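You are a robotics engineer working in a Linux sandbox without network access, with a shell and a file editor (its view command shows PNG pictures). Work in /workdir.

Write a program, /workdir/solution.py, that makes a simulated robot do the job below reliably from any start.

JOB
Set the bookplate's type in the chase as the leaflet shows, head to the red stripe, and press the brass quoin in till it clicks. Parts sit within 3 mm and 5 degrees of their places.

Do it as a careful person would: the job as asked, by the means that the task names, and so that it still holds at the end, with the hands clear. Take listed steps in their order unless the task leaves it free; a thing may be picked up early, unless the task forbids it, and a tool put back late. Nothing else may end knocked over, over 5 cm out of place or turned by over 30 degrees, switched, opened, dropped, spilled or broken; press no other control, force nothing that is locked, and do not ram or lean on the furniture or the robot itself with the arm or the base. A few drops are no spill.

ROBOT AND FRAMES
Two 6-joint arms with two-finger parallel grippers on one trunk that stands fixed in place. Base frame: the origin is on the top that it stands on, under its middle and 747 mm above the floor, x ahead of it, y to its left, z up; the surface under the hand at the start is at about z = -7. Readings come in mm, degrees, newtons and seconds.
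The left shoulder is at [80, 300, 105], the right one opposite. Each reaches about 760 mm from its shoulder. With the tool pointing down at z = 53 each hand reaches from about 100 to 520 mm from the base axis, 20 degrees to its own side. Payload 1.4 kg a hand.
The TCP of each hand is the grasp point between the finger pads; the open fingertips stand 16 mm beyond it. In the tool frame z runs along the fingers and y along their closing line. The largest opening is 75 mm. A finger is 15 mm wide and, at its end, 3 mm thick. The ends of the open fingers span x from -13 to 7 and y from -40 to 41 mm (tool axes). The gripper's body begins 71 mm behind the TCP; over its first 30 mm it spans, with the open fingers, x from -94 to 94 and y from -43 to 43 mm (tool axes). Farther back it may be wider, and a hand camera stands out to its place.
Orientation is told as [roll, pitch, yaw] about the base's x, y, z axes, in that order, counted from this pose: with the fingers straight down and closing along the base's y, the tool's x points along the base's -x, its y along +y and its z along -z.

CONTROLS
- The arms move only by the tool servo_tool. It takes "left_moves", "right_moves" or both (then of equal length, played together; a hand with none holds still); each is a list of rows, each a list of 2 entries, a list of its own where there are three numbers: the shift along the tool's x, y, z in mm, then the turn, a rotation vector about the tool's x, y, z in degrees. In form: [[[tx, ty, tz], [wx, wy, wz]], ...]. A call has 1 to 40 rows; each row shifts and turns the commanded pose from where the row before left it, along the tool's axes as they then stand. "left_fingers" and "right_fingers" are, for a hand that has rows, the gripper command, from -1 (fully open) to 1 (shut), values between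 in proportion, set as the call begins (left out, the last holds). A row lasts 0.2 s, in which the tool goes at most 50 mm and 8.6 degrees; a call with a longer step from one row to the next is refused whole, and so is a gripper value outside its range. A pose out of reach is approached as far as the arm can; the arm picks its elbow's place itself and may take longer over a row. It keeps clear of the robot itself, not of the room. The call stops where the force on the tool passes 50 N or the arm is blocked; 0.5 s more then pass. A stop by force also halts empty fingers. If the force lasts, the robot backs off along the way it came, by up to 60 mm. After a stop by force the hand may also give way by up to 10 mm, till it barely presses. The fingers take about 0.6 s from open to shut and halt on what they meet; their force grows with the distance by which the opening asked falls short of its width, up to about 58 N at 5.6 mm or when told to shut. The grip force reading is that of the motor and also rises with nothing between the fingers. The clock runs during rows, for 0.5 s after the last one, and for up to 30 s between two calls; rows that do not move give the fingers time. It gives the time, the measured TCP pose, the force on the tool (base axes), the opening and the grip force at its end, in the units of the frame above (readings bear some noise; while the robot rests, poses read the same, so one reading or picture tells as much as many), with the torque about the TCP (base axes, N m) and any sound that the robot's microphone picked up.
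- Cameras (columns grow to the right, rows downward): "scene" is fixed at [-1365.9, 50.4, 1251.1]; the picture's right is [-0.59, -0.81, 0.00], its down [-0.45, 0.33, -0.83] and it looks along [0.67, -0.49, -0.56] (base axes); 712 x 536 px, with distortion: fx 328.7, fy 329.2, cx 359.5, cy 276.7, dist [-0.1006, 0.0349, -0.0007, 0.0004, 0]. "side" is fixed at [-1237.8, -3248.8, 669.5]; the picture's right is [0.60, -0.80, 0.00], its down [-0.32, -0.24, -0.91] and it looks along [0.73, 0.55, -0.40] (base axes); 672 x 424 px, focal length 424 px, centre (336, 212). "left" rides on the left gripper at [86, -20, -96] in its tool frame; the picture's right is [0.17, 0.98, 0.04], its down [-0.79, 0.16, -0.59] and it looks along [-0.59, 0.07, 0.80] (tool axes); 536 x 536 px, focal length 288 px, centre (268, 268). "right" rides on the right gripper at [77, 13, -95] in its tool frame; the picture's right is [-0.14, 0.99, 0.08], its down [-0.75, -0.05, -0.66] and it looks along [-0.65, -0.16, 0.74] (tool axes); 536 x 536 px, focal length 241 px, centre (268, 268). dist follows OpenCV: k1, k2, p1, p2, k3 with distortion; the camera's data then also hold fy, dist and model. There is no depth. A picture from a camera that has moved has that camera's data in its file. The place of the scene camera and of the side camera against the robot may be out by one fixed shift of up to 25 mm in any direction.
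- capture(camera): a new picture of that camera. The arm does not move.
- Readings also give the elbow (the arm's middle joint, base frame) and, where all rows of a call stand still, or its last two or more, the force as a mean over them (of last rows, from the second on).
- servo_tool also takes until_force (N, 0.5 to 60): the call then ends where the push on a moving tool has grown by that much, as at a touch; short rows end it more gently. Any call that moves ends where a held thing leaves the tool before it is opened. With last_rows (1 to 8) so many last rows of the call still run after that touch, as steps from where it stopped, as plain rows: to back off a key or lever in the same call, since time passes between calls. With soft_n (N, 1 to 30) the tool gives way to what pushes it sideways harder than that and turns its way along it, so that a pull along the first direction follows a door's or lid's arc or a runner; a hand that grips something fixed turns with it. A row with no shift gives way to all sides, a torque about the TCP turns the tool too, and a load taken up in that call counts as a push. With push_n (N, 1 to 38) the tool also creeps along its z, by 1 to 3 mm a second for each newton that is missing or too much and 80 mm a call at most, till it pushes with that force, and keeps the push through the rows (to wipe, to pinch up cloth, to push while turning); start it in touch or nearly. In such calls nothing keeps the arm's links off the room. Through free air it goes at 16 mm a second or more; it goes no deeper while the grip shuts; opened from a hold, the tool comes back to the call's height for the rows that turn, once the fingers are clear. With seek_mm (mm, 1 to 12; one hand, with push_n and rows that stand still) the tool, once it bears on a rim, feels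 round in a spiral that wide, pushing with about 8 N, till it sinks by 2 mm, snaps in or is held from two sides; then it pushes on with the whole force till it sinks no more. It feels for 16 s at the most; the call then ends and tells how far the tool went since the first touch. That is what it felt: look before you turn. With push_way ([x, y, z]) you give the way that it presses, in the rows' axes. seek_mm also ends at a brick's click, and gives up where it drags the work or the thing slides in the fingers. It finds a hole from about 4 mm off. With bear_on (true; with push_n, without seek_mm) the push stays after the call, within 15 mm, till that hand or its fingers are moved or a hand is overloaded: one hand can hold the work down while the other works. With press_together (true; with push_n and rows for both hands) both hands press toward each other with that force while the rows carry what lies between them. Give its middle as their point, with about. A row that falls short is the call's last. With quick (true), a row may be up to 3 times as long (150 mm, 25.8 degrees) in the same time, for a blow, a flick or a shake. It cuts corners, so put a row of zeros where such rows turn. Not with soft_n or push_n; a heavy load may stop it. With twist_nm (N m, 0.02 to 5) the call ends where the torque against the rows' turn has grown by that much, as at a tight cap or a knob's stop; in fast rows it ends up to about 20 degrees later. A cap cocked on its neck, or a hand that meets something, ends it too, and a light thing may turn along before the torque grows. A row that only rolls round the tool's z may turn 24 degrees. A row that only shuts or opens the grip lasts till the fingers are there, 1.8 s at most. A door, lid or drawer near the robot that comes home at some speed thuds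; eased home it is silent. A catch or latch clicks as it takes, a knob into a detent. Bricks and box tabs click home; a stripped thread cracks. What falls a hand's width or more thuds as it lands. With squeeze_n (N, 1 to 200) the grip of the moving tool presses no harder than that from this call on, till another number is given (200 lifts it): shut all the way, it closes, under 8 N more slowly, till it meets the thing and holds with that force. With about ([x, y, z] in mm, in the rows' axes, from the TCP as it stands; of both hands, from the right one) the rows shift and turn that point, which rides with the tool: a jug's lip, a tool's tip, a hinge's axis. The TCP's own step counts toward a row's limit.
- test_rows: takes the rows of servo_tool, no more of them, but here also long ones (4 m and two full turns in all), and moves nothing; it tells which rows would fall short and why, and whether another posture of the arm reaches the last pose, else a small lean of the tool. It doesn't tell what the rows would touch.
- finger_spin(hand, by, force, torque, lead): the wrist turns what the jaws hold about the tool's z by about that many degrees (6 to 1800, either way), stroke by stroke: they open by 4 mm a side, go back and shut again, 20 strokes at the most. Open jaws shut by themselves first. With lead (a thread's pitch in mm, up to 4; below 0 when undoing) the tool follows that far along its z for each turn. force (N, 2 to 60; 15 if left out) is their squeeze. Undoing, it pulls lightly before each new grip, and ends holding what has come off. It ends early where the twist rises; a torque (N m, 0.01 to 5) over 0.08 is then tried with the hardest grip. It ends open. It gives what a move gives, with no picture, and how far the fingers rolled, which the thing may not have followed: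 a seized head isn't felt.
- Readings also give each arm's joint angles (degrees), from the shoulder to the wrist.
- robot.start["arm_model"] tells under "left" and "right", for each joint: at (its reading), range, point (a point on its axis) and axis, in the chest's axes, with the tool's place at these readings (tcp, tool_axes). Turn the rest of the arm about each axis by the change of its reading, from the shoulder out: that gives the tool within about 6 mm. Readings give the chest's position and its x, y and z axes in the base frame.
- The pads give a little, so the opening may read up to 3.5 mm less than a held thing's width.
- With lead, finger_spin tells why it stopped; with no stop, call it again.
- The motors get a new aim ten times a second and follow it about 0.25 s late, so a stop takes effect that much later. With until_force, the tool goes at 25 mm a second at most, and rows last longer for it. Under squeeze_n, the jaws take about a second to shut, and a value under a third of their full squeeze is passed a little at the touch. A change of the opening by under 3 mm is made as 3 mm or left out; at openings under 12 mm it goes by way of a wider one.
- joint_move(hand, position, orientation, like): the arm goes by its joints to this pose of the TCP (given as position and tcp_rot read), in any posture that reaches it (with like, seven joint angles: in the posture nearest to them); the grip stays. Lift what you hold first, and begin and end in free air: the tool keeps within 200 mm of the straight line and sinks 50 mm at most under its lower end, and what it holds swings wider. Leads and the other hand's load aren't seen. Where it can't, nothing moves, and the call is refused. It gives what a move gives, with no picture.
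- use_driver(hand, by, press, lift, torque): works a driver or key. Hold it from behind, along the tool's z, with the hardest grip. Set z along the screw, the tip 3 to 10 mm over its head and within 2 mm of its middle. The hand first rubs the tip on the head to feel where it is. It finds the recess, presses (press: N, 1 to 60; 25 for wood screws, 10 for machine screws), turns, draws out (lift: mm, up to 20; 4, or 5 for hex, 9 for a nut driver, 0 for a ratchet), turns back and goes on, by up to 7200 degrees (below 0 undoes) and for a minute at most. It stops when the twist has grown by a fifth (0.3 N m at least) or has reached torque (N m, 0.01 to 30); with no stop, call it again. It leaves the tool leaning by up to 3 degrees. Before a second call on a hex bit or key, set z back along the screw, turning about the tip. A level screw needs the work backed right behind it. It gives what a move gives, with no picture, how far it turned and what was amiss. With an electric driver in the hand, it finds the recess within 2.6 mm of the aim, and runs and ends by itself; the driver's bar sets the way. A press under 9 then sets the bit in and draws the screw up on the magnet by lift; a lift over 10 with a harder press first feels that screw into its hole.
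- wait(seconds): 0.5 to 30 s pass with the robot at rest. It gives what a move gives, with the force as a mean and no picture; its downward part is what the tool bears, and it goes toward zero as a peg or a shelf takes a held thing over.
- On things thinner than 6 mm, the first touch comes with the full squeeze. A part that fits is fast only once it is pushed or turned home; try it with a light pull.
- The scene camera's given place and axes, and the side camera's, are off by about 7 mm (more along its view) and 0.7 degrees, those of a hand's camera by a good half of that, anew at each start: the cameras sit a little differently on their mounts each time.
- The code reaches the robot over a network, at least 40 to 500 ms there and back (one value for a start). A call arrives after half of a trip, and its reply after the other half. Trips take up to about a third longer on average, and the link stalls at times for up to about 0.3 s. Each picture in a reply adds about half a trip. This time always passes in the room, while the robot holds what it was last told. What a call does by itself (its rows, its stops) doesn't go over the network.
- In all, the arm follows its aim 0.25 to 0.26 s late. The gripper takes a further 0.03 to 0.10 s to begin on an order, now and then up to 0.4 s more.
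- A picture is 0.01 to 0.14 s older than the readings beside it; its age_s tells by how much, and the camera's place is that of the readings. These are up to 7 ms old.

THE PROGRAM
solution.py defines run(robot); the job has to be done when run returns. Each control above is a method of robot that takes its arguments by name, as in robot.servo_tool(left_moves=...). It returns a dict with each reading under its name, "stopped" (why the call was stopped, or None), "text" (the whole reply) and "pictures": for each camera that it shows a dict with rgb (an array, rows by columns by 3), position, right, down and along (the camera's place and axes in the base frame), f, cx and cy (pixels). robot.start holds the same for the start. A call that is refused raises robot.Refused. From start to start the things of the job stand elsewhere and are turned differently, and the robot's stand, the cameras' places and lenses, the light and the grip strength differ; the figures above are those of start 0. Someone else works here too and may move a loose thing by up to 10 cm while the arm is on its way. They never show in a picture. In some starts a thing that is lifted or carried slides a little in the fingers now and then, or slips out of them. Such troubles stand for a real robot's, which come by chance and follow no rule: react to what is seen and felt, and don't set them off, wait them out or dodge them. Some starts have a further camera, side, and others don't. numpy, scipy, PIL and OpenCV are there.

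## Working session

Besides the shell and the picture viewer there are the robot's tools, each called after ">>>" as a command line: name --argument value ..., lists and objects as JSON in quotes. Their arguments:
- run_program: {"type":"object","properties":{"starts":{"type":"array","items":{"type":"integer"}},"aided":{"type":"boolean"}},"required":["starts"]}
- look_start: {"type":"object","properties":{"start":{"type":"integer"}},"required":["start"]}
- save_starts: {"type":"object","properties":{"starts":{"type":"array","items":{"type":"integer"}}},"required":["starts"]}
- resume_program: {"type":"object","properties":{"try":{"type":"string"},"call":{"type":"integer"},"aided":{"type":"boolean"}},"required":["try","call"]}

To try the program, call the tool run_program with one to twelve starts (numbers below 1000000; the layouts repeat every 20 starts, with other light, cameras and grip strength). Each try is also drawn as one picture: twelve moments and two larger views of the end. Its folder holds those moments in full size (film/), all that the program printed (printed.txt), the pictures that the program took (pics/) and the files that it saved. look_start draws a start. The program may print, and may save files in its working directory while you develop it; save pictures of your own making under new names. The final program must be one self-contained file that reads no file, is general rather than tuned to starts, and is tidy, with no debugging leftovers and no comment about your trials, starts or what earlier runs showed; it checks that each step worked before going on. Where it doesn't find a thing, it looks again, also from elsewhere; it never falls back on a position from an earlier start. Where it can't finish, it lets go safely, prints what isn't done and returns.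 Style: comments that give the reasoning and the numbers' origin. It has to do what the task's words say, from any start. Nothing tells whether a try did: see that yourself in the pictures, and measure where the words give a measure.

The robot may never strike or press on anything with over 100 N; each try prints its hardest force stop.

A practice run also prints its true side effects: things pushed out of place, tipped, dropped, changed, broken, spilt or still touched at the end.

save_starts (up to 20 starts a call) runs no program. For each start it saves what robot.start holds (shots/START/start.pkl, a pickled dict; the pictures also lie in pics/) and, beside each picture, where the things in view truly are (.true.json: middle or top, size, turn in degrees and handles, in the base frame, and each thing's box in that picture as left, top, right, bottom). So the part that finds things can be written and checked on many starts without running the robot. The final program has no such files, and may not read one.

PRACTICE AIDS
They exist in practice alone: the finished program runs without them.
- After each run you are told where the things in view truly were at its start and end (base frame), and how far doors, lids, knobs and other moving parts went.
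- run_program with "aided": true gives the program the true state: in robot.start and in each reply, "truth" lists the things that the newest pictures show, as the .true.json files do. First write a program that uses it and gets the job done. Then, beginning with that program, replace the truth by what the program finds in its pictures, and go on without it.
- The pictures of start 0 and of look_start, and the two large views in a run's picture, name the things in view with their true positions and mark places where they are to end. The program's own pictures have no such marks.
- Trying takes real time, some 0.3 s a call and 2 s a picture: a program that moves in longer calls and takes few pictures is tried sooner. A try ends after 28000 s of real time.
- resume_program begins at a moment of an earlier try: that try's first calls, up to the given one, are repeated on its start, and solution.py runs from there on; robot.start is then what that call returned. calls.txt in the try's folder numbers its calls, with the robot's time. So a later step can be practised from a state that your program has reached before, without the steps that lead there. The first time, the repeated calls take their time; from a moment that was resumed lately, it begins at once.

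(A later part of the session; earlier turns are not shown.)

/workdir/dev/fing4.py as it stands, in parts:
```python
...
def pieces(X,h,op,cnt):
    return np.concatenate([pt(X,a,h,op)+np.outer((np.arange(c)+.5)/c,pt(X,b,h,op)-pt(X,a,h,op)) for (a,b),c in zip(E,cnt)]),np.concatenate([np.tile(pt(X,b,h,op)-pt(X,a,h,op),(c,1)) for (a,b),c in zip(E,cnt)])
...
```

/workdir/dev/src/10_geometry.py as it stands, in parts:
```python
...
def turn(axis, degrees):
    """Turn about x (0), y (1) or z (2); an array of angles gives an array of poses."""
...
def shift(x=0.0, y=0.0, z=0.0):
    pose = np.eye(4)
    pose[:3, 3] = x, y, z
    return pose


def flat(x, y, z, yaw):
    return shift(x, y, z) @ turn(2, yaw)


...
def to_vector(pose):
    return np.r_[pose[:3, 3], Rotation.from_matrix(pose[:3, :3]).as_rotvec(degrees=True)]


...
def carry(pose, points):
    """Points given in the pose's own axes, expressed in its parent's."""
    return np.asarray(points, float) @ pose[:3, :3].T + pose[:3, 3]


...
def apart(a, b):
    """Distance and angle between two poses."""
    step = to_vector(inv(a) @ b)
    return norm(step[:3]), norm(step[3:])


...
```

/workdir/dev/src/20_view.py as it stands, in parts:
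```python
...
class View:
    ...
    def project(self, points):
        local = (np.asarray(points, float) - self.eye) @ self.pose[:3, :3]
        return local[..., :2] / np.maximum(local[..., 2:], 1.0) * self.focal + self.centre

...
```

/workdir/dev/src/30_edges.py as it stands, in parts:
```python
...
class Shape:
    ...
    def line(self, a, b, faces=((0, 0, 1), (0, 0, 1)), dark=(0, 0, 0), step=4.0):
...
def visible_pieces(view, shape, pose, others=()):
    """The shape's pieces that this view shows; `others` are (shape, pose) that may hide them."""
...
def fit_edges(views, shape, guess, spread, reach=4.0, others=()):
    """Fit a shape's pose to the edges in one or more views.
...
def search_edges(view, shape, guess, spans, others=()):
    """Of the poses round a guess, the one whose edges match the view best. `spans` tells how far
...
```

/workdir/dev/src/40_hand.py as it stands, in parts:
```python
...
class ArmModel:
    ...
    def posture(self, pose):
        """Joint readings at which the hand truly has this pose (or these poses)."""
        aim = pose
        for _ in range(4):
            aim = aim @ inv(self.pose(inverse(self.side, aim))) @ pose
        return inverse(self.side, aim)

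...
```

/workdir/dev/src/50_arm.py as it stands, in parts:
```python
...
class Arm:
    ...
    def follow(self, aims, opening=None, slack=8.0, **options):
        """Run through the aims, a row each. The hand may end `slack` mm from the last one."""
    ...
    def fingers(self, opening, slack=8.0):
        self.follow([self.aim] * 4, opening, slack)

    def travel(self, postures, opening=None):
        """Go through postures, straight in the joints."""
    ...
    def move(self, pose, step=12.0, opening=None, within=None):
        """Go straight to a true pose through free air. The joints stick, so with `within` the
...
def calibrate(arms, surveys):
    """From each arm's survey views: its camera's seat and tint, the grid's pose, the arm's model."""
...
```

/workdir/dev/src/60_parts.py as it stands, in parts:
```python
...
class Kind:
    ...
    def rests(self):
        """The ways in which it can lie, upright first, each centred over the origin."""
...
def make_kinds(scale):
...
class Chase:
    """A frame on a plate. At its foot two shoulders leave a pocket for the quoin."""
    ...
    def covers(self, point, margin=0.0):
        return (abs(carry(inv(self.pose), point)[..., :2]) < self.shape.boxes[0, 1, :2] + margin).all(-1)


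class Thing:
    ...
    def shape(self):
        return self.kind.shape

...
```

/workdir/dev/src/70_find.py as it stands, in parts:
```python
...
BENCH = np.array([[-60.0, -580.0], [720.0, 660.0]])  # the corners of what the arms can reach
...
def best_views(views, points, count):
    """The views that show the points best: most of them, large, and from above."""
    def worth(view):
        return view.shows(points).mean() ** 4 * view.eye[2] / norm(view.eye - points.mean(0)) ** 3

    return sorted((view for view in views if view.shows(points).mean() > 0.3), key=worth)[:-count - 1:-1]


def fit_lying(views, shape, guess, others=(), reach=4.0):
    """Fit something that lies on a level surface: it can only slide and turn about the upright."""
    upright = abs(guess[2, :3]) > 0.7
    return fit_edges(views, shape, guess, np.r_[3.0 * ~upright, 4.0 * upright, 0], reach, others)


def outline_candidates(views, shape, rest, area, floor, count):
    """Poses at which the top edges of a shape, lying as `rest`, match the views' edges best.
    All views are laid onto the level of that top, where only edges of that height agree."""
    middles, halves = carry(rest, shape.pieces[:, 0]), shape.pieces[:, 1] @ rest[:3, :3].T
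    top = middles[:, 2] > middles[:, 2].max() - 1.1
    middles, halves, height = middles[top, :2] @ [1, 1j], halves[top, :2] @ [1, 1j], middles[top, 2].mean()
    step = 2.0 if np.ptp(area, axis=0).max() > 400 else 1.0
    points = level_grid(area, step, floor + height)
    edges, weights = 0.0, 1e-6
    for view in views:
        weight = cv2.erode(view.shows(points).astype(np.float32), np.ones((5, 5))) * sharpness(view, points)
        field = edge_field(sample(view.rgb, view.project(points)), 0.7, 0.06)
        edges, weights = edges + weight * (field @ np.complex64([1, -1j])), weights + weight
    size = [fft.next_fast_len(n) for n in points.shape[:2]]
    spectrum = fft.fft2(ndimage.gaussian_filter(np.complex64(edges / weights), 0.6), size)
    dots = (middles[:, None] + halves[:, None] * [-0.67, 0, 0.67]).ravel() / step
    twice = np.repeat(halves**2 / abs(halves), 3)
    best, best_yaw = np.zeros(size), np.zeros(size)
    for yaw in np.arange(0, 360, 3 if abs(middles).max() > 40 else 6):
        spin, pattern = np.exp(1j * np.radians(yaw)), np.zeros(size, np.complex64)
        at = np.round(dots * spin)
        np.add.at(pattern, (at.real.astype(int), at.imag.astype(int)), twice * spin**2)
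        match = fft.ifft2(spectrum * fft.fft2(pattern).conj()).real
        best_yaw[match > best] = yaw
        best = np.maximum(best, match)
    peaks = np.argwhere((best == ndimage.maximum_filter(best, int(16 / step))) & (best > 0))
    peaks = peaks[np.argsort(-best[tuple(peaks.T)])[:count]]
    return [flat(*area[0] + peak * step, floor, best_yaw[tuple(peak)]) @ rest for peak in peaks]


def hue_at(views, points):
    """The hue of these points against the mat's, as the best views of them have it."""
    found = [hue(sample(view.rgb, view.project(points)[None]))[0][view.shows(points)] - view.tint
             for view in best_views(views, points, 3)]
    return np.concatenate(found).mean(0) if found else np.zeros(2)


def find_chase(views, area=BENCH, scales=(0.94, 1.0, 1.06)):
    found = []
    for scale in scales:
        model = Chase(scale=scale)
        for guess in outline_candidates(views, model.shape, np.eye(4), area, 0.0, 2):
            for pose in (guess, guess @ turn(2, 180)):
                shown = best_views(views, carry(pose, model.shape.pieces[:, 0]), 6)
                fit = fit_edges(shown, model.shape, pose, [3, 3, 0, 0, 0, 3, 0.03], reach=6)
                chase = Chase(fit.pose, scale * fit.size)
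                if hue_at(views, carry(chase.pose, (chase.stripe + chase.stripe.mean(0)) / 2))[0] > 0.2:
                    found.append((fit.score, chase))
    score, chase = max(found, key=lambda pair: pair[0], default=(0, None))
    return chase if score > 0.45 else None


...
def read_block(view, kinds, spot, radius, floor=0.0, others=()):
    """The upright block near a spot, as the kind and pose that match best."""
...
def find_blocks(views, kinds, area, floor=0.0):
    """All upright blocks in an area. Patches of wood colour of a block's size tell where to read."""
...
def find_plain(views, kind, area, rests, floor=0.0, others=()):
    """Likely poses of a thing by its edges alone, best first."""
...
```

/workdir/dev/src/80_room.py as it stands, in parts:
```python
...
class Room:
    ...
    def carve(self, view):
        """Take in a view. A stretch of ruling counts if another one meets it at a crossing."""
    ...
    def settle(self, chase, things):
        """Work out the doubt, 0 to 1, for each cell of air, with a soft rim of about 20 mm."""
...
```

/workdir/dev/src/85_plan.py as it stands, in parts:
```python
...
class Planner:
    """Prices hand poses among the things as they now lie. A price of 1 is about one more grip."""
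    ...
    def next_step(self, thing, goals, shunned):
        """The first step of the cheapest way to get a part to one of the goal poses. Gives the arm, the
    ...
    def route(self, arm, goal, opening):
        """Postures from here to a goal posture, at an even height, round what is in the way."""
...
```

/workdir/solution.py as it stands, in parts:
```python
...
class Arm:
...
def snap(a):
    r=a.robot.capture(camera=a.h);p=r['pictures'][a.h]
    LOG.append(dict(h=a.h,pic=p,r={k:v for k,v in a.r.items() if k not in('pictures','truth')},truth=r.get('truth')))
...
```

```bash
cd /workdir/dev && python3 - <<'EOF'
p='src/70_find.py';s=open(p).read()
s=s.replace('''    return [flat(*area[0] + peak * step, floor, best_yaw[tuple(peak)]) @ rest for peak in peaks]
''','''    # An outline hardly tells which way round a thing lies, so each pose comes with its half turn.
    half_turn = flat(middles.real.min() + middles.real.max(), middles.imag.min() + middles.imag.max(), 0, 180)
    return [flat(*area[0] + peak * step, floor, best_yaw[tuple(peak)]) @ way @ rest
            for peak in peaks for way in (np.eye(4), half_turn)]
''')
s=s.replace('''        for guess in outline_candidates(views, model.shape, np.eye(4), area, 0.0, 2):
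            for pose in (guess, guess @ turn(2, 180)):
                shown = best_views(views, carry(pose, model.shape.pieces[:, 0]), 6)
                fit = fit_edges(shown, model.shape, pose, [3, 3, 0, 0, 0, 3, 0.03], reach=6)
                chase = Chase(fit.pose, scale * fit.size)
                if hue_at(views, carry(chase.pose, (chase.stripe + chase.stripe.mean(0)) / 2))[0] > 0.2:
                    found.append((fit.score, chase))
''','''        for guess in outline_candidates(views, model.shape, np.eye(4), area, 0.0, 2):
            shown = best_views(views, carry(guess, model.shape.pieces[:, 0]), 6)
            fit = fit_edges(shown, model.shape, guess, [3, 3, 0, 0, 0, 3, 0.03], reach=6)
            chase = Chase(fit.pose, scale * fit.size)
            if hue_at(views, carry(chase.pose, (chase.stripe + chase.stripe.mean(0)) / 2))[0] > 0.2:
                found.append((fit.score, chase))
''')
open(p,'w').write(s)
EOF
cat > build.py <<'EOF'
import glob,sys
s=''.join(open(f).read() for f in sorted(glob.glob('/workdir/dev/src/*.py'))).rstrip()+'\n'
for f in sys.argv[1:]: s+='\n\n'+open('/workdir/dev/'+f).read()
open('/workdir/solution.py','w').write(s);compile(s,'s','exec');print(len(s.splitlines()),'lines')
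EOF
cat > dbg.py <<'EOF'
import pickle,time,traceback
np.set_printoptions(precision=2,suppress=True,linewidth=200)
_OUT=open('out.txt','w');_T=[0.];_N=[0];_PICS=[]
def say(*a): print('%3d %5.0f'%(_N[0],_T[0]),*[np.round(x,2) if isinstance(x,(float,np.floating)) else x for x in a],file=_OUT,flush=True)
class Spy:
    def __init__(s,r): s.r=r;s.start=r.start;s.Refused=r.Refused;s.last=r.start
    def __getattr__(s,n):
        def f(**k):
            _N[0]+=1;o=getattr(s.r,n)(**k);_T[0]=o.get('time',_T[0])
            if n!='capture': s.last=o
            if o.get('truth'): s.truth=o['truth']
            return o
        return f
def overlay(view,items,name):
    z=2;im=cv2.resize(view.rgb[...,::-1],None,fx=z,fy=z,interpolation=cv2.INTER_CUBIC)
    for k,(sh,pose) in enumerate(items):
        P=visible_pieces(view,sh,pose,[it for j,it in enumerate(items) if j!=k])
        for a,b in zip(view.project(carry(pose,P[:,0]-.4*P[:,1])),view.project(carry(pose,P[:,0]+.4*P[:,1]))):
            cv2.line(im,tuple(np.int32(((a+.5)*z-.5)*16)),tuple(np.int32(((b+.5)*z-.5)*16)),(0,255,0),1,cv2.LINE_AA,4)
    cv2.imwrite('v%03d%s.jpg'%(_N[0],name),im[::-1,::-1],[1,88])
EOF
cat > exp1.py <<'EOF'
SURVEY=np.array([[10,-20,100,85,15,85],[20,-20,100,85,-15,85],[-10,-30,115,85,-30,105],[-30,5,87,85,0,10],[-35,-10,92,85,0,-80],[-20,-30,112,85,30,-110.]])
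def run(robot):
    try: main(Spy(robot))
    except Exception: say(traceback.format_exc());print('crash')
def main(robot):
    arms=[Arm(robot,h) for h in SIDE];S=[[a.first_view] for a in arms]
    for a,V in zip(arms,S): a.travel([PARKED],75);V.append(a.snap())
    for a,V in zip(arms,S):
        g=SIDE[a.side]
        for q in SURVEY: a.travel([q*[g,1,1,1,g,g]]);V.append(a.snap())
        a.travel([PARKED])
    calibrate(arms,S);V=[v for X in S for v in X if v.on_grid];ch=find_chase(V);K=make_kinds(ch.scale)
    B=[b for b in find_blocks(V,[k for k in K.values() if k.ink],BENCH) if b.score>.72]
    for n in('reglet','bar','quoin'): B.append([b for b in find_plain(V,K[n],BENCH,[K[n].rests()[n=='quoin']]) if not ch.covers(b.middle)][0])
    R=Room(arms[0].grid)
    for v in V:R.carve(v)
    R.settle(ch,B);say('found',ch.scale,[(b.kind.name,round(b.score,2)) for b in B])
    def look(arm,tag,held=None):
        f0=arm.pose;v=arm.look();say(tag,'grid',v.on_grid,'fix',to_vector(arm.fix),'d',to_vector(inv(f0)@arm.pose),'lag',arm.lag,'op',arm.opening);return v
    x=-ch.wall+8
    for name in('star','X'):
        b=[b for b in B if b.kind.name==name][0];w,l=b.kind.size[:2];seat=shift(x+w/2,ch.head-l/2-7,ch.floor);x+=w+3
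        P=Planner(arms,R,ch,[c for c in B if c is not b]);arm,hold,wd,to,done=P.next_step(b,[ch.pose@seat,ch.pose@seat@turn(2,180)],[]);say(name,arm.side,done,P.total);seat=inv(ch.pose)@to
        arm.travel(P.route(arm,arm.model.posture(shift(z=HOVER)@b.pose@hold),wd+16),wd+16)
        for h in (20,0):
            v=look(arm,'pick');n=read_block(v,[b.kind],b.middle,12);say('  part',to_vector(inv(b.pose)@n.pose),n.score)
            b.pose=min([n.pose,n.pose@turn(2,180)],key=lambda p:apart(p,b.pose)[1]);overlay(v,[(b.shape,b.pose)],'')
            arm.move(shift(z=h)@b.pose@hold,within=.5)
        v=look(arm,'down');b.pose=fit_lying([v],b.shape,b.pose,reach=6).pose;say('  err',to_vector(inv(b.pose@hold)@arm.pose));overlay(v,[(b.shape,b.pose)],'')
        arm.fingers(0);v=look(arm,'shut');f=fit_lying([v],b.shape,b.pose,reach=6);b.pose=f.pose;say('  err',to_vector(inv(b.pose@hold)@arm.pose),f.score,'w',wd);overlay(v,[(b.shape,b.pose)],'');say(robot.last['text'])
        held=inv(arm.pose)@b.pose
        arm.move(shift(z=HOVER)@arm.pose);arm.travel(P.route(arm,arm.model.posture(shift(z=HOVER-10)@to@inv(held)),wd))
        for h in (26,26,16,16,2,2,-2,None):
            v=look(arm,'set');f=fit_edges([v],b.shape,arm.pose@held,[1,1,1,1,2,1,0]);o=[(b.shape,arm.pose@held)]
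            c=fit_edges([v],ch.shape,search_edges(v,ch.shape,ch.pose,np.array([5,5,0,0,0,2]),o),[3,3,1,.4,.4,2,0],others=o)
            say('  slip',to_vector(inv(arm.pose@held)@f.pose),f.score,'chase',to_vector(inv(ch.pose)@c.pose),c.score,'at',to_vector(inv(c.pose@seat)@arm.pose@held));overlay(v,o+[(ch.shape,c.pose)],'')
            if h is None: break
            arm.move(c.pose@shift(z=h)@seat@inv(held),step=5,within=.3 if h>0 else None)
        for o in (3,6,10): arm.fingers(wd+o);say('open',wd+o,arm.opening,arm.lag)
        arm.move(shift(z=45)@arm.pose);b.pose=to
        if name=='X':
            arm.fingers(0);p0=arm.aim;look(arm,'closed')
            for ax in range(3):
                for d in (3,-3):
                    arm.follow([p0@turn(ax,d)]*2+[p0]*2);look(arm,'rock%d %d'%(ax,d))
            for d in ([8,0,0],[-8,0,0],[0,8,0],[0,-8,0]):
                arm.follow([shift(*d)@p0]*2+[p0]*2);look(arm,'shift%s'%d)
            say(arm.joints)
        arm.travel(P.route(arm,PARKED,75),75)
EOF
python3 build.py dbg.py exp1.py
```

```text
1453 lines
```

>>> run_program --starts '[112,104]'

```text
start 112: the program ran to its end; ended at 270 s after 174 calls; force stops 0; side effects: none; picture: runs/011_start112/film.png
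truly, at the start (base frame, mm): type chase middle [353.0, -40.0, 6.0], turned 38.0 degrees; star block middle [333.0, -268.0, 6.0], turned 169.0 degrees; letter e block middle [219.0, 157.0, 6.0], turned 55.0 degrees; letter x block middle [324.0, 289.0, 6.0], turned -163.0 degrees; star block middle [398.0, 274.0, 6.0], turned -107.0 degrees; letter l block middle [392.0, 181.0, 6.0], turned 79.0 degrees; letter i block middle [457.0, 324.0, 6.0], turned 40.0 degrees; letter b block middle [219.0, 227.0, 6.0], turned 71.0 degrees; letter r block middle [197.0, -152.0, 6.0], turned 159.0 degrees; letter i block middle [119.0, 105.0, 6.0], turned 24.0 degrees; letter s block middle [360.0, -202.0, 6.0], turned -126.0 degrees; wooden reglet middle [363.0, -406.0, 4.0], turned 150.0 degrees; metal furniture bar middle [131.0, 1.0, 4.0], turned -29.0 degrees; spring quoin middle [513.0, -305.0, 3.0], turned -42.0 degrees; letter f block middle [327.0, 214.0, 7.0], turned -50.0 degrees; letter p block middle [425.0, 119.0, 6.0], turned -131.0 degrees
truly, at the end (base frame, mm): type chase middle [353.0, -40.0, 6.0], turned 38.0 degrees; star block middle [309.0, -38.0, 16.0], turned -142.0 degrees; letter e block middle [219.0, 157.0, 6.0], turned 55.0 degrees; letter x block middle [336.0, -18.0, 16.0], turned 38.0 degrees; star block middle [398.0, 274.0, 6.0], turned -107.0 degrees; letter l block middle [392.0, 181.0, 6.0], turned 79.0 degrees; letter b block middle [219.0, 227.0, 6.0], turned 71.0 degrees; letter r block middle [197.0, -152.0, 6.0], turned 159.0 degrees; letter i block middle [119.0, 105.0, 6.0], turned 24.0 degrees; letter s block middle [360.0, -202.0, 6.0], turned -126.0 degrees; wooden reglet middle [363.0, -406.0, 4.0], turned 150.0 degrees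; metal furniture bar middle [131.0, 1.0, 4.0], turned -29.0 degrees; spring quoin middle [513.0, -305.0, 3.0], turned -42.0 degrees; letter f block middle [327.0, 214.0, 7.0], turned -50.0 degrees; glue bottle middle [210.0, -501.0, 83.0], turned 168.0 degrees; letter p block middle [425.0, 119.0, 6.0], turned -131.0 degrees

start 104: the program ran to its end; ended at 220 s after 167 calls; force stops 0; side effects: none; picture: runs/011_start104/film.png
truly, at the start (base frame, mm): type chase middle [307.0, -78.0, 11.0], turned -105.0 degrees; star block middle [325.0, 304.0, 10.0], turned 167.0 degrees; letter e block middle [404.0, 221.0, 10.0], turned 179.0 degrees; letter x block middle [315.0, 93.0, 10.0], turned 28.0 degrees; star block middle [344.0, -257.0, 10.0], turned -51.0 degrees; letter l block middle [379.0, -358.0, 10.0], turned 92.0 degrees; letter i block middle [243.0, 196.0, 10.0], turned 74.0 degrees; letter b block middle [452.0, -49.0, 10.0], turned -172.0 degrees; letter r block middle [121.0, -20.0, 10.0], turned 179.0 degrees; letter s block middle [468.0, 37.0, 10.0], turned -12.0 degrees; wooden reglet middle [36.0, -80.0, 9.0], turned 169.0 degrees; metal furniture bar middle [257.0, -429.0, 9.0], turned 12.0 degrees; spring quoin middle [283.0, -302.0, 7.0], turned -103.0 degrees; letter f block middle [388.0, 160.0, 11.0], turned -113.0 degrees; spray bottle middle [528.0, 320.0, 133.0], turned -20.0 degrees; letter p block middle [406.0, 91.0, 9.0], turned -74.0 degrees
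truly, at the end (base frame, mm): type chase middle [307.0, -78.0, 11.0], turned -105.0 degrees; star block middle [325.0, 304.0, 10.0], turned 167.0 degrees; letter e block middle [404.0, 221.0, 10.0], turned 179.0 degrees; letter x block middle [339.0, -85.0, 22.0], turned 76.0 degrees; star block middle [349.0, -49.0, 22.0], turned 76.0 degrees; letter l block middle [379.0, -358.0, 10.0], turned 92.0 degrees; letter i block middle [243.0, 196.0, 10.0], turned 74.0 degrees; letter b block middle [452.0, -49.0, 10.0], turned -172.0 degrees; letter r block middle [121.0, -20.0, 10.0], turned 179.0 degrees; letter i block middle [171.0, -214.0, 10.0], turned 33.0 degrees; letter s block middle [468.0, 37.0, 10.0], turned -12.0 degrees; wooden reglet middle [36.0, -80.0, 9.0], turned 169.0 degrees; metal furniture bar middle [257.0, -429.0, 9.0], turned 12.0 degrees; spring quoin middle [283.0, -302.0, 7.0], turned -103.0 degrees; linen cloth middle [168.0, -532.0, 19.0], its own corners [[142.0, -516.0, -1.0], [53.0, -575.0, 15.0], [264.0, -605.0, -1.0], [212.0, -478.0, -1.0]], 25% lying open; letter f block middle [388.0, 160.0, 11.0], turned -113.0 degrees
```

```bash
cd /workdir && sed 's/  */ /g' runs/011_start112/out.txt | cut -c1-260; ls runs/011_start112/*.jpg | xargs -n1 basename | tr '\n' ' '
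```

```text
 30 60 found 0.93 [('L', 0.97), ('star', 0.96), ('star', 0.95), ('X', 0.95), ('R', 0.95), ('S', 0.95), ('B', 0.95), ('P', 0.94), ('I', 0.92), ('I', 0.92), ('E', 0.85), ('reglet', np.float64(0.81)), ('bar', np.float64(0.7)), ('quoin', np.float64(0.67))]
 30 60 star right True 0.22
 32 78 pick grid True fix [ 0.28 -0.63 -0.26 0.01 -0.1 0.09] d [ 2.02 -1.33 -0.61 0.01 -0.13 0.12] lag [ 0.8 -1.77 -2.33] op 47.9
 32 78 part [-0. 0.09 -0. 0. 0. 0.16] 0.92
 38 85 pick grid True fix [ 0.28 0.15 -0.15 -0.02 -0.12 -0.03] d [ 0.38 0.72 -0.04 -0.04 -0.06 -0.12] lag [ 0.34 -0.86 0.56] op 47.9
 38 85 part [-0.07 0.02 -0. -0. -0. -0.01] 0.87
 44 92 down grid True fix [ 0.21 -0.09 -0.04 -0.02 -0.02 0.06] d [-0.07 -0.24 0.11 -0. 0.09 0.09] lag [ 0.63 -0.44 0.79] op 47.9
 44 92 err [-0.43 -0.04 0. 0.04 -0.13 0.22]
 46 95 shut grid True fix [ 0.25 0.09 -0.06 0.07 -0.04 0.06] d [ 0.04 0.18 -0.02 0.09 -0.01 -0. ] lag [ 0.13 -0.34 0.79] op 30.6
 46 95 err [-0.42 0.31 -0.03 -0. -0.14 -0.08] 0.77 w 31.79
 46 95 time: 94.8
left_position: [199.3, 299.9, 173.0]
left_tcp_rot: [0.2, -8.1, -0.4]
left_ft_force: [1.2, -1.2, 0.4]
left_mean force: [1.15, -1.03, 1.0]
left_torque: [0.04, -0.01, 0.01]
left_opening: 75.1
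left_finger_force: 0.0
left_joint angles: [0.2, -25.2, 0.0, 112.1, 85.0, 90.2, -0.1]
left_elbow: [-31.9, 299.9, 344.2]
right_position: [333.2, -270.0, 17.8]
right_tcp_rot: [-2.4, -2.1, -8.8]
right_ft_force: [-1.0, -0.2, -0.7]
right_mean force: [-1.21, -0.16, 0.08]
right_torque: [-0.03, -0.02, -0.01]
right_opening: 30.6
right_finger_force: 53.4
right_joint angles: [5.7, 13.4, 0.0, 114.3, 50.9, 92.9, 14.6]
right_elbow: [141.0, -291.9, 362.0]
right joints allow a turn about the tool's z of: [100.0, -140.0]
chest position: [0.1, 0.0, 105.0]
chest axes: [[1.0, 0.0, 0.0], [0.0, 1.0, 0.0], [0.0, 0.0, 1.0]]
 49 101 set grid True fix [ 0.96 -0.45 0.33 0.23 0.12 0.04] d [ 1.45 -0.64 0.65 0.25 0.24 0.04] lag [0.23 0.1 1.1 ] op 30.6
 49 101 slip [-0.84 -0.13 -0.66 -0.28 1.28 -0.04] 0.77 chase [-0.06 -0.05 0.31 0.06 -0.07 0.08] 0.83 at [ 1.45 0.57 37.8 0.49 -0.17 -0.51]
 55 108 set grid True fix [ 0.74 -1.38 0.43 0.28 0.1 0.17] d [-0.22 -0.92 0.1 0.05 -0.03 0.13] lag [ 0.24 -0.07 1.94] op 30.6
 55 108 slip [-0.78 -0.16 -0.6 -0.37 1.24 0.08] 0.76 chase [-0.04 -0.04 0.33 0. -0.1 0.04] 0.81 at [-0.25 0.23 25.63 0.04 -0.09 0.06]
 61 115 set grid True fix [ 0.99 -1.01 0.37 0.33 0.13 0.07] d [ 0.25 0.36 -0.06 0.05 0.03 -0.09] lag [-0.72 -0. 0.72] op 30.6
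 61 115 slip [-0.76 -0.17 -0.55 -0.42 1.25 0.06] 0.79 chase [-0.05 -0.06 0.33 0.04 -0.11 0.06] 0.81 at [-0.26 -0.28 26.71 0.01 0.28 0.04]
 67 123 set grid True fix [ 0.89 -0.95 0.03 0.19 0.06 0.1 ] d [ 0.18 -0.21 -0.22 -0.12 0.01 0.04] lag [-0.13 0.03 0.69] op 30.6
 67 123 slip [-0.37 -0.28 0.25 -0.53 1.9 0.25] 0.72 chase [-0.05 -0.07 0.33 0.01 -0.1 0.04] 0.8 at [-0.35 -0.45 15.93 -0.12 0.08 0.13]
 73 130 set grid True fix [ 1.32 0.8 -0.03 0.21 0.05 -0.09] d [ 0.44 1.75 -0.07 0.02 -0.02 -0.19] lag [-0.93 0.45 1.08] op 30.6
 73 130 slip [-0.38 -0.27 0.23 -0.51 1.91 0.26] 0.72 chase [-0.04 -0.06 0.33 -0.03 -0.11 0.02] 0.8 at [-0.1 -0.72 16.83 -0.1 -0.01 0.24]
 79 137 set grid True fix [ 1.14 0.35 -0.03 0.2 0. -0.14] d [-0.18 -0.45 -0. -0.02 -0.05 -0.05] lag [-0.65 -0.22 0.83] op 30.6
 79 137 slip [-0.21 -0.24 0.27 -0.41 1.58 0.05] 0.63 chase [ 0.01 -0.06 0.3 -0.04 -0.11 0.02] 0.77 at [-0.73 1.02 1.92 -0.14 0.04 -0.11]
 85 144 set grid True fix [ 0.81 -0.76 0.05 0.24 0.02 0.11] d [-0.33 -1.11 0.08 0.04 0.02 0.24] lag [-0.26 -0.84 1.94] op 30.6
 85 144 slip [ 1.17 -0.13 -0.05 -0.07 -1.1 -0.15] 0.64 chase [-0.02 -0.05 0.34 0.02 -0.09 0.05] 0.78 at [-0.3 0.67 1.39 0.22 -0.16 -0.33]
 87 146 set grid True fix [ 0.66 -0.81 -0.15 0.22 -0.04 0.12] d [-0.16 -0.05 -0.2 -0.02 -0.07 0.01] lag [-0.55 0.23 -1.79] op 30.6
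 87 146 slip [-0.08 -0.21 0.25 -0.31 1.31 -0.01] 0.69 chase [ 0.03 -0.08 0.28 -0.03 -0.12 0.02] 0.77 at [-0.31 0.65 0.02 0.14 -0.12 -0.3 ]
 88 148 open 34.79 34.7 [0.25 0.63 0.61]
 89 150 open 37.79 37.7 [0.15 0.83 0.51]
 90 152 open 41.79 41.5 [-0.85 1.43 0.21]
 92 157 X left True 0.18
 94 162 pick grid True fix [ 0.31 -0.26 -0.25 0.1 0.05 0.14] d [ 1.36 -0.1 -0.44 0.12 0.06 0.16] lag [-0.58 -1.95 1.94] op 47.9
 94 162 part [ 0.14 -0.04 -0. 0. 0. -0.64] 0.81
 98 166 pick grid True fix [-0.13 0.78 0.07 0.11 -0.02 -0.19] d [-0.38 1.26 0.34 0.02 -0.08 -0.35] lag [-0.48 -0.26 1.2 ] op 47.9
 98 166 part [-0.06 0.02 -0. -0. -0. -0.14] 0.71
104 174 down grid True fix [ 0.21 -0.69 -0.29 0.09 0.03 0.12] d [ 0.34 -1.47 -0.36 -0.01 0.04 0.31] lag [ 0.61 -0.19 0.7 ] op 47.9
104 174 err [ 0.79 -0.56 -0.28 0.06 0.21 -0.46]
106 176 shut grid True fix [ 0.2 -0.74 -0.36 0.06 0.01 0.13] d [-0. -0.05 -0.07 -0.03 -0.02 0.01] lag [ 0.61 -0.19 0.7 ] op 30.9
106 176 err [ 1.28 -0.6 -0.33 0.12 0.09 -0.3 ] 0.46 w 31.79
106 176 time: 176.0
left_position: [324.5, 289.1, 18.7]
left_tcp_rot: [-2.5, -1.0, 17.3]
left_ft_force: [0.6, -0.2, 0.1]
left_mean force: [0.89, -0.32, -0.02]
left_torque: [0.01, 0.0, 0.03]
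left_opening: 30.9
left_finger_force: 53.9
left_joint angles: [-1.5, 10.9, 0.0, 117.3, 50.1, 87.9, 15.8]
left_elbow: [130.1, 301.9, 364.0]
right_position: [199.5, -298.6, 174.8]
right_tcp_rot: [-0.3, -8.1, -0.3]
right_ft_force: [0.6, 0.5, -0.4]
right_mean force: [0.14, 0.65, -0.01]
right_torque: [-0.03, -0.01, 0.02]
right_opening: 74.8
right_finger_force: 0.0
right_joint angles: [0.8, -25.0, 0.0, 111.6, 85.4, 90.5, 1.0]
right_elbow: [-32.1, -301.0, 344.1]
left joints allow a turn about the tool's z of: [140.0, -100.0]
chest position: [0.1, 0.0, 105.0]
chest axes: [[1.0, 0.0, 0.0], [0.0, 1.0, 0.0], [0.0, 0.0, 1.0]]
109 186 set grid True fix [ 1.8 -1.49 1.98 0.48 0.6 -0.08] d [ 2.98 -1.69 2.76 0.68 0.63 -0.08] lag [ 1.08 -1.17 0.4 ] op 30.6
109 186 slip [ 0.34 0.15 0.89 -0.19 2.2 0.26] 0.7 chase [-0.08 0.16 0.31 0.12 0.21 -0.12] 0.71 at [ 3.14 3.54 36.53 0.53 -1.18 0.51]
115 193 set grid True fix [ 1.33 -1.18 2.07 0.44 0.58 -0. ] d [-0.47 0.31 0.09 -0.04 -0.02 0.07] lag [ 0.42 0.33 -0.28] op 30.6
115 193 slip [ 0.18 0.01 0.54 -0.48 2.05 0.21] 0.73 chase [-0.07 0.22 0.55 0.36 0.17 -0.16] 0.75 at [-0.49 -0.56 26.11 -0.3 -0.03 -0.16]
121 200 set grid True fix [ 0.55 -1.26 2.07 0.52 0.62 0.17] d [-0.78 -0.08 -0.01 0.08 0.04 0.18] lag [0.44 0.07 0.33] op 30.6
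121 200 slip [ 0.3 0.09 0.8 -0.36 2.19 0.25] 0.73 chase [-0.03 0.21 0.58 0.39 0.18 -0.15] 0.76 at [-0.68 -0.68 26.37 -0.27 0.02 0.05]
127 207 set grid True fix [ 1.42 -1.54 2.49 0.53 0.64 0.02] d [ 0.86 -0.28 0.43 0.01 0.01 -0.16] lag [0.81 0.31 0.77] op 30.6
127 207 slip [ 0.38 0.07 1.11 -0.46 2.43 0.19] 0.73 chase [-0.08 0.18 0.41 0.25 0.15 -0.17] 0.7 at [ 0.26 0. 14.95 0.17 -0.06 0.12]
133 214 set grid True fix [ 1.56 -1.45 2.13 0.45 0.66 0.01] d [ 0.15 0.08 -0.35 -0.07 0.02 -0.01] lag [-0.19 -1.05 -0.15] op 30.6
133 214 slip [ 0.2 0.09 0.49 -0.45 1.97 -0.04] 0.72 chase [-0.08 0.2 0.54 0.35 0.18 -0.15] 0.72 at [ 0.34 0.03 16.67 -0.28 -0.11 -0.18]
139 222 set grid True fix [ 1.16 -1.04 1.06 0.23 0.59 -0.02] d [ 0.34 -0.35 0.23 0.05 0.01 -0.03] lag [-0.95 -0.33 0.21] op 30.6
139 222 slip [-0.35 -0.08 -0.3 -0.43 1.99 0.31] 0.72 chase [-0.08 0.19 0.29 0.08 0.07 -0.2 ] 0.69 at [ 0.13 0.33 1.71 0.52 0.09 -0.03]
145 228 set grid True fix [-0.22 -0.8 1.08 0.29 0.53 0.18] d [-1.38 0.24 0.01 0.06 -0.06 0.2 ] lag [-0.38 0.29 -0.36] op 30.6
145 228 slip [ 0.05 -0.02 0.74 -0.45 2.62 0.22] 0.72 chase [-0.02 0.16 0.3 0.1 0.06 -0.2 ] 0.68 at [-0.75 -0.41 2.56 -0.13 0.35 0.02]
147 230 set grid True fix [ 0.21 -0.66 0.78 0.25 0.53 0.17] d [ 0.44 0.14 -0.3 -0.04 -0. -0.01] lag [-0.16 0.58 -1.93] op 30.6
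147 230 slip [-0.26 -0.03 -0.04 -0.38 2.16 0.13] 0.75 chase [-0.03 0.17 0.29 0.06 0.05 -0.2 ] 0.7 at [ 0.21 -0.74 0.24 -0.04 0.06 0.02]
148 233 open 34.79 34.7 [-0.06 0.68 -1.63]
149 235 open 37.79 37.7 [-0.26 0.08 -1.53]
150 237 open 41.79 41.8 [-1.26 1.08 -1.53]
153 240 closed grid True fix [ 0.04 -0.82 0.94 0.32 0.51 0.04] d [-0.17 -0.16 0.16 0.08 -0.02 -0.13] lag [ 0.55 -0.29 1.19] op 0.0
155 243 rock0 3 grid True fix [ 0.19 -0.94 1.13 0.33 0.48 0.04] d [ 0.15 -0.11 0.19 0. -0.03 0. ] lag [0.25 0.01 1.59] op 0.0
157 245 rock0 -3 grid True fix [ 0.45 -0.56 0.51 0.12 0.51 0.05] d [ 0.26 0.37 -0.62 -0.21 0.04 0. ] lag [ 0.55 0.21 -0.31] op 0.0
159 247 rock1 3 grid True fix [0.03 0.15 0.11 0.07 0.52 0.11] d [-0.42 0.71 -0.41 -0.05 0.01 0.06] lag [ 1.35 0.41 -0.21] op 0.0
161 249 rock1 -3 grid True fix [ 1.18 -0.92 0.72 0.27 0.52 -0.07] d [ 1.15 -1.07 0.62 0.2 -0. -0.17] lag [ 0.45 0.61 -0.41] op 0.0
163 251 rock2 3 grid True fix [ 1.05 -0.91 0.46 0.17 0.51 -0.04] d [-0.13 0.01 -0.26 -0.09 -0.01 0.03] lag [ 0.05 0.91 -0.31] op 0.0
165 254 rock2 -3 grid True fix [ 0.33 -0.92 1.13 0.24 0.55 0. ] d [-0.73 -0. 0.67 0.06 0.04 0.04] lag [ 0.05 -0.09 0.49] op 0.0
167 256 shift[8, 0, 0] grid True fix [ 1.29 -0.86 1.1 0.28 0.48 -0.13] d [ 0.96 0.06 -0.02 0.04 -0.07 -0.13] lag [-0.85 -0.59 -0.41] op 0.0
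169 258 shift[-8, 0, 0] grid True fix [-0.88 -0.56 0.8 0.21 0.53 0.18] d [-2.17 0.29 -0.33 -0.07 0.06 0.31] lag [-0.45 0.21 -2.01] op 0.0
171 260 shift[0, 8, 0] grid True fix [ 1.35 -0.72 0.52 0.17 0.56 -0.14] d [ 2.23 -0.17 -0.25 -0.04 0.02 -0.33] lag [-0.75 -0.89 -0.11] op 0.0
173 262 shift[0, -8, 0] grid True fix [-0.94 -0.78 1.14 0.31 0.57 0.16] d [-2.29 -0.06 0.6 0.14 0.01 0.31] lag [0.75 0.01 1.79] op 0.0
173 262 [-54.99 32.61 73.56 71.63 -3.17 -86.39]
v032.jpg v038.jpg v044.jpg v046.jpg v049.jpg v055.jpg v061.jpg v067.jpg v073.jpg v079.jpg v085.jpg v087.jpg v094.jpg v098.jpg v104.jpg v106.jpg v109.jpg v115.jpg v121.jpg v127.jpg v133.jpg v139.jpg v145.jpg v147.jpg 
```

```bash
cd /workdir && grep -E "rock|shift|closed|slip|err|^... ... \[" runs/011_start104/out.txt | sed 's/  */ /g; s/grid True//; s/chase.*at/at/' | cut -c1-150; tail -1 runs/011_start104/out.txt; rm -f pics/m.png; cd runs/011_start112 && python3 - <<'EOF'
import cv2,numpy as np
I=[cv2.imread(f'v{n}.jpg') for n in('046','079','106','139')]
cv2.imwrite('/workdir/pics/m.png',np.vstack([np.hstack([i[200:900,150:900] for i in I[k:k+2]]) for k in(0,2)]))
EOF
```

```text
 43 83 err [-0. -0.73 -0.12 0.09 -0.07 0.23]
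 45 85 err [-0.04 0.85 -0.13 -0.06 -0.06 -1.02] 0.6 w 35.72
 48 93 slip [-0.56 0.49 -0.42 1.15 1.21 0.38] 0.68 at [ 3.22 1.78 36.56 0.34 -0.49 -0.35]
 54 99 slip [-0.55 0.4 -0.26 1.05 1.49 0.5 ] 0.67 at [-0.23 0.17 27.11 0.3 0.07 -0.24]
 57 102 slip [-0.5 0.39 -0.23 1. 1.37 0.51] 0.67 at [-0.24 -0.07 25.42 -0.45 -0.04 0.23]
 63 107 slip [0.28 0.07 0.96 1.09 1.71 0.22] 0.67 at [ 0.61 1.08 16.41 0.11 -0.02 -0.33]
 69 113 slip [0.26 0.07 0.96 1.08 1.83 0.27] 0.68 at [-0.11 0.36 16.55 -0.05 0.18 0.08]
 73 117 slip [-0.61 0.47 -0.42 1.14 1.2 0.4 ] 0.7 at [ 1.04 0.69 1.95 0.16 -0.2 -0.31]
 79 122 slip [-0.64 0.46 -0.52 1. 1.11 0.42] 0.69 at [-0.96 0.51 2.52 0.01 0.16 0.32]
 81 123 slip [-0.41 0.35 -0.39 0.88 0.95 0.43] 0.7 at [-0.24 -0.27 0.07 -0. 0.09 -0.03]
100 151 err [ 0.47 -0.29 -0.46 0.84 -0.16 3.42]
102 153 err [ 0.3 0.45 -0.92 -0.63 -0.17 -1.13] 0.38 w 35.72
105 159 slip [-0.17 -0.18 1.05 -0.44 -4.76 0.27] 0.55 at [ 0.76 0.24 39.29 -0.85 0.12 -0.27]
111 165 slip [-0.25 0.02 1.15 -0.16 -4.84 0.61] 0.53 at [ 0.37 0. 25.81 0.19 -0.09 0.03]
117 170 slip [-0.28 0.03 1.18 -0.2 -4.86 0.6 ] 0.54 at [-0.49 -0.17 26.51 0.09 0.07 -0.17]
122 175 slip [-0.56 -0.05 1.46 -0.56 -4.98 -0.11] 0.54 at [-0.16 -0.62 15.55 -0. 0.02 -0.14]
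128 180 slip [-0.5 -0.03 1.39 -0.56 -4.97 0.05] 0.53 at [-0.52 0.02 16.16 0.15 0.12 -0.31]
132 184 slip [-0.33 -0.15 1.26 -0.76 -4.73 -0.23] 0.52 at [-0.02 -0.68 1.77 -0.04 -0.06 0.04]
138 190 slip [-0.29 -0.16 1.2 -0.69 -4.7 -0.13] 0.52 at [-0.69 -0.56 1.98 -0.13 0.19 0.09]
140 191 slip [ 0.96 -0.73 -0.74 -0.75 -2.62 0.19] 0.48 at [-0.17 0.64 -0.16 -0.14 0.29 0.18]
146 199 closed  fix [ 0.22 -1.09 -0.15 0.25 -0.11 -0.05] d [-0.64 0.59 0.25 -0.1 -0.05 -0.08] lag [ 0.82 -0.84 0.12] op 0.0
148 201 rock0 3  fix [-0.75 0.24 -0.12 0.34 -0.1 -0.21] d [-0.97 1.33 0.02 0.09 0.01 -0.16] lag [ 0.62 -0.74 -0.48] op 0.0
150 203 rock0 -3  fix [ 0.26 -1.1 -0.43 0.28 -0.14 -0. ] d [ 1.02 -1.33 -0.3 -0.06 -0.04 0.2 ] lag [ 1.72 -0.74 0.12] op 0.0
152 204 rock1 3  fix [-0.72 0.28 0.24 0.28 0. -0.2 ] d [-0.98 1.37 0.67 -0. 0.14 -0.19] lag [ 0.52 -0.34 0.32] op 0.0
154 206 rock1 -3  fix [ 0.26 -1.22 -0.5 0.31 -0.09 0.03] d [ 0.98 -1.5 -0.74 0.03 -0.09 0.22] lag [ 0.82 -1.64 -0.38] op 0.0
156 208 rock2 3  fix [ 0.11 -0.93 -0.46 0.32 -0.11 -0.03] d [-0.14 0.3 0.05 0. -0.02 -0.06] lag [ 0.72 -1.14 -0.28] op 0.0
158 210 rock2 -3  fix [-0.03 -0.44 -0.31 0.29 -0.12 -0.11] d [-0.14 0.49 0.15 -0.02 -0.01 -0.07] lag [ 0.52 -1.04 -0.18] op 0.0
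160 211 shift[8, 0, 0]  fix [ 0.63 -1.21 -0.21 0.3 -0.03 0.05] d [ 0.66 -0.77 0.1 0.01 0.09 0.16] lag [ 0.92 -0.14 0.92] op 0.0
162 213 shift[-8, 0, 0]  fix [-0.6 0.36 -0.27 0.25 -0.09 -0.27] d [-1.23 1.57 -0.07 -0.05 -0.06 -0.32] lag [ 0.62 -0.64 -0.38] op 0.0
164 214 shift[0, 8, 0]  fix [-0.6 0.28 -0.22 0.25 -0.02 -0.23] d [-0. -0.08 0.05 0. 0.07 0.03] lag [ 0.72 -0.84 0.82] op 0.0
166 216 shift[0, -8, 0]  fix [ 0.46 -1.11 -0.57 0.29 -0.16 -0.01] d [ 1.07 -1.39 -0.34 0.04 -0.14 0.22] lag [ 0.62 -0.34 -0.58] op 0.0
166   216 [38.03 14.38 97.18 55.92  8.92 38.94]
```

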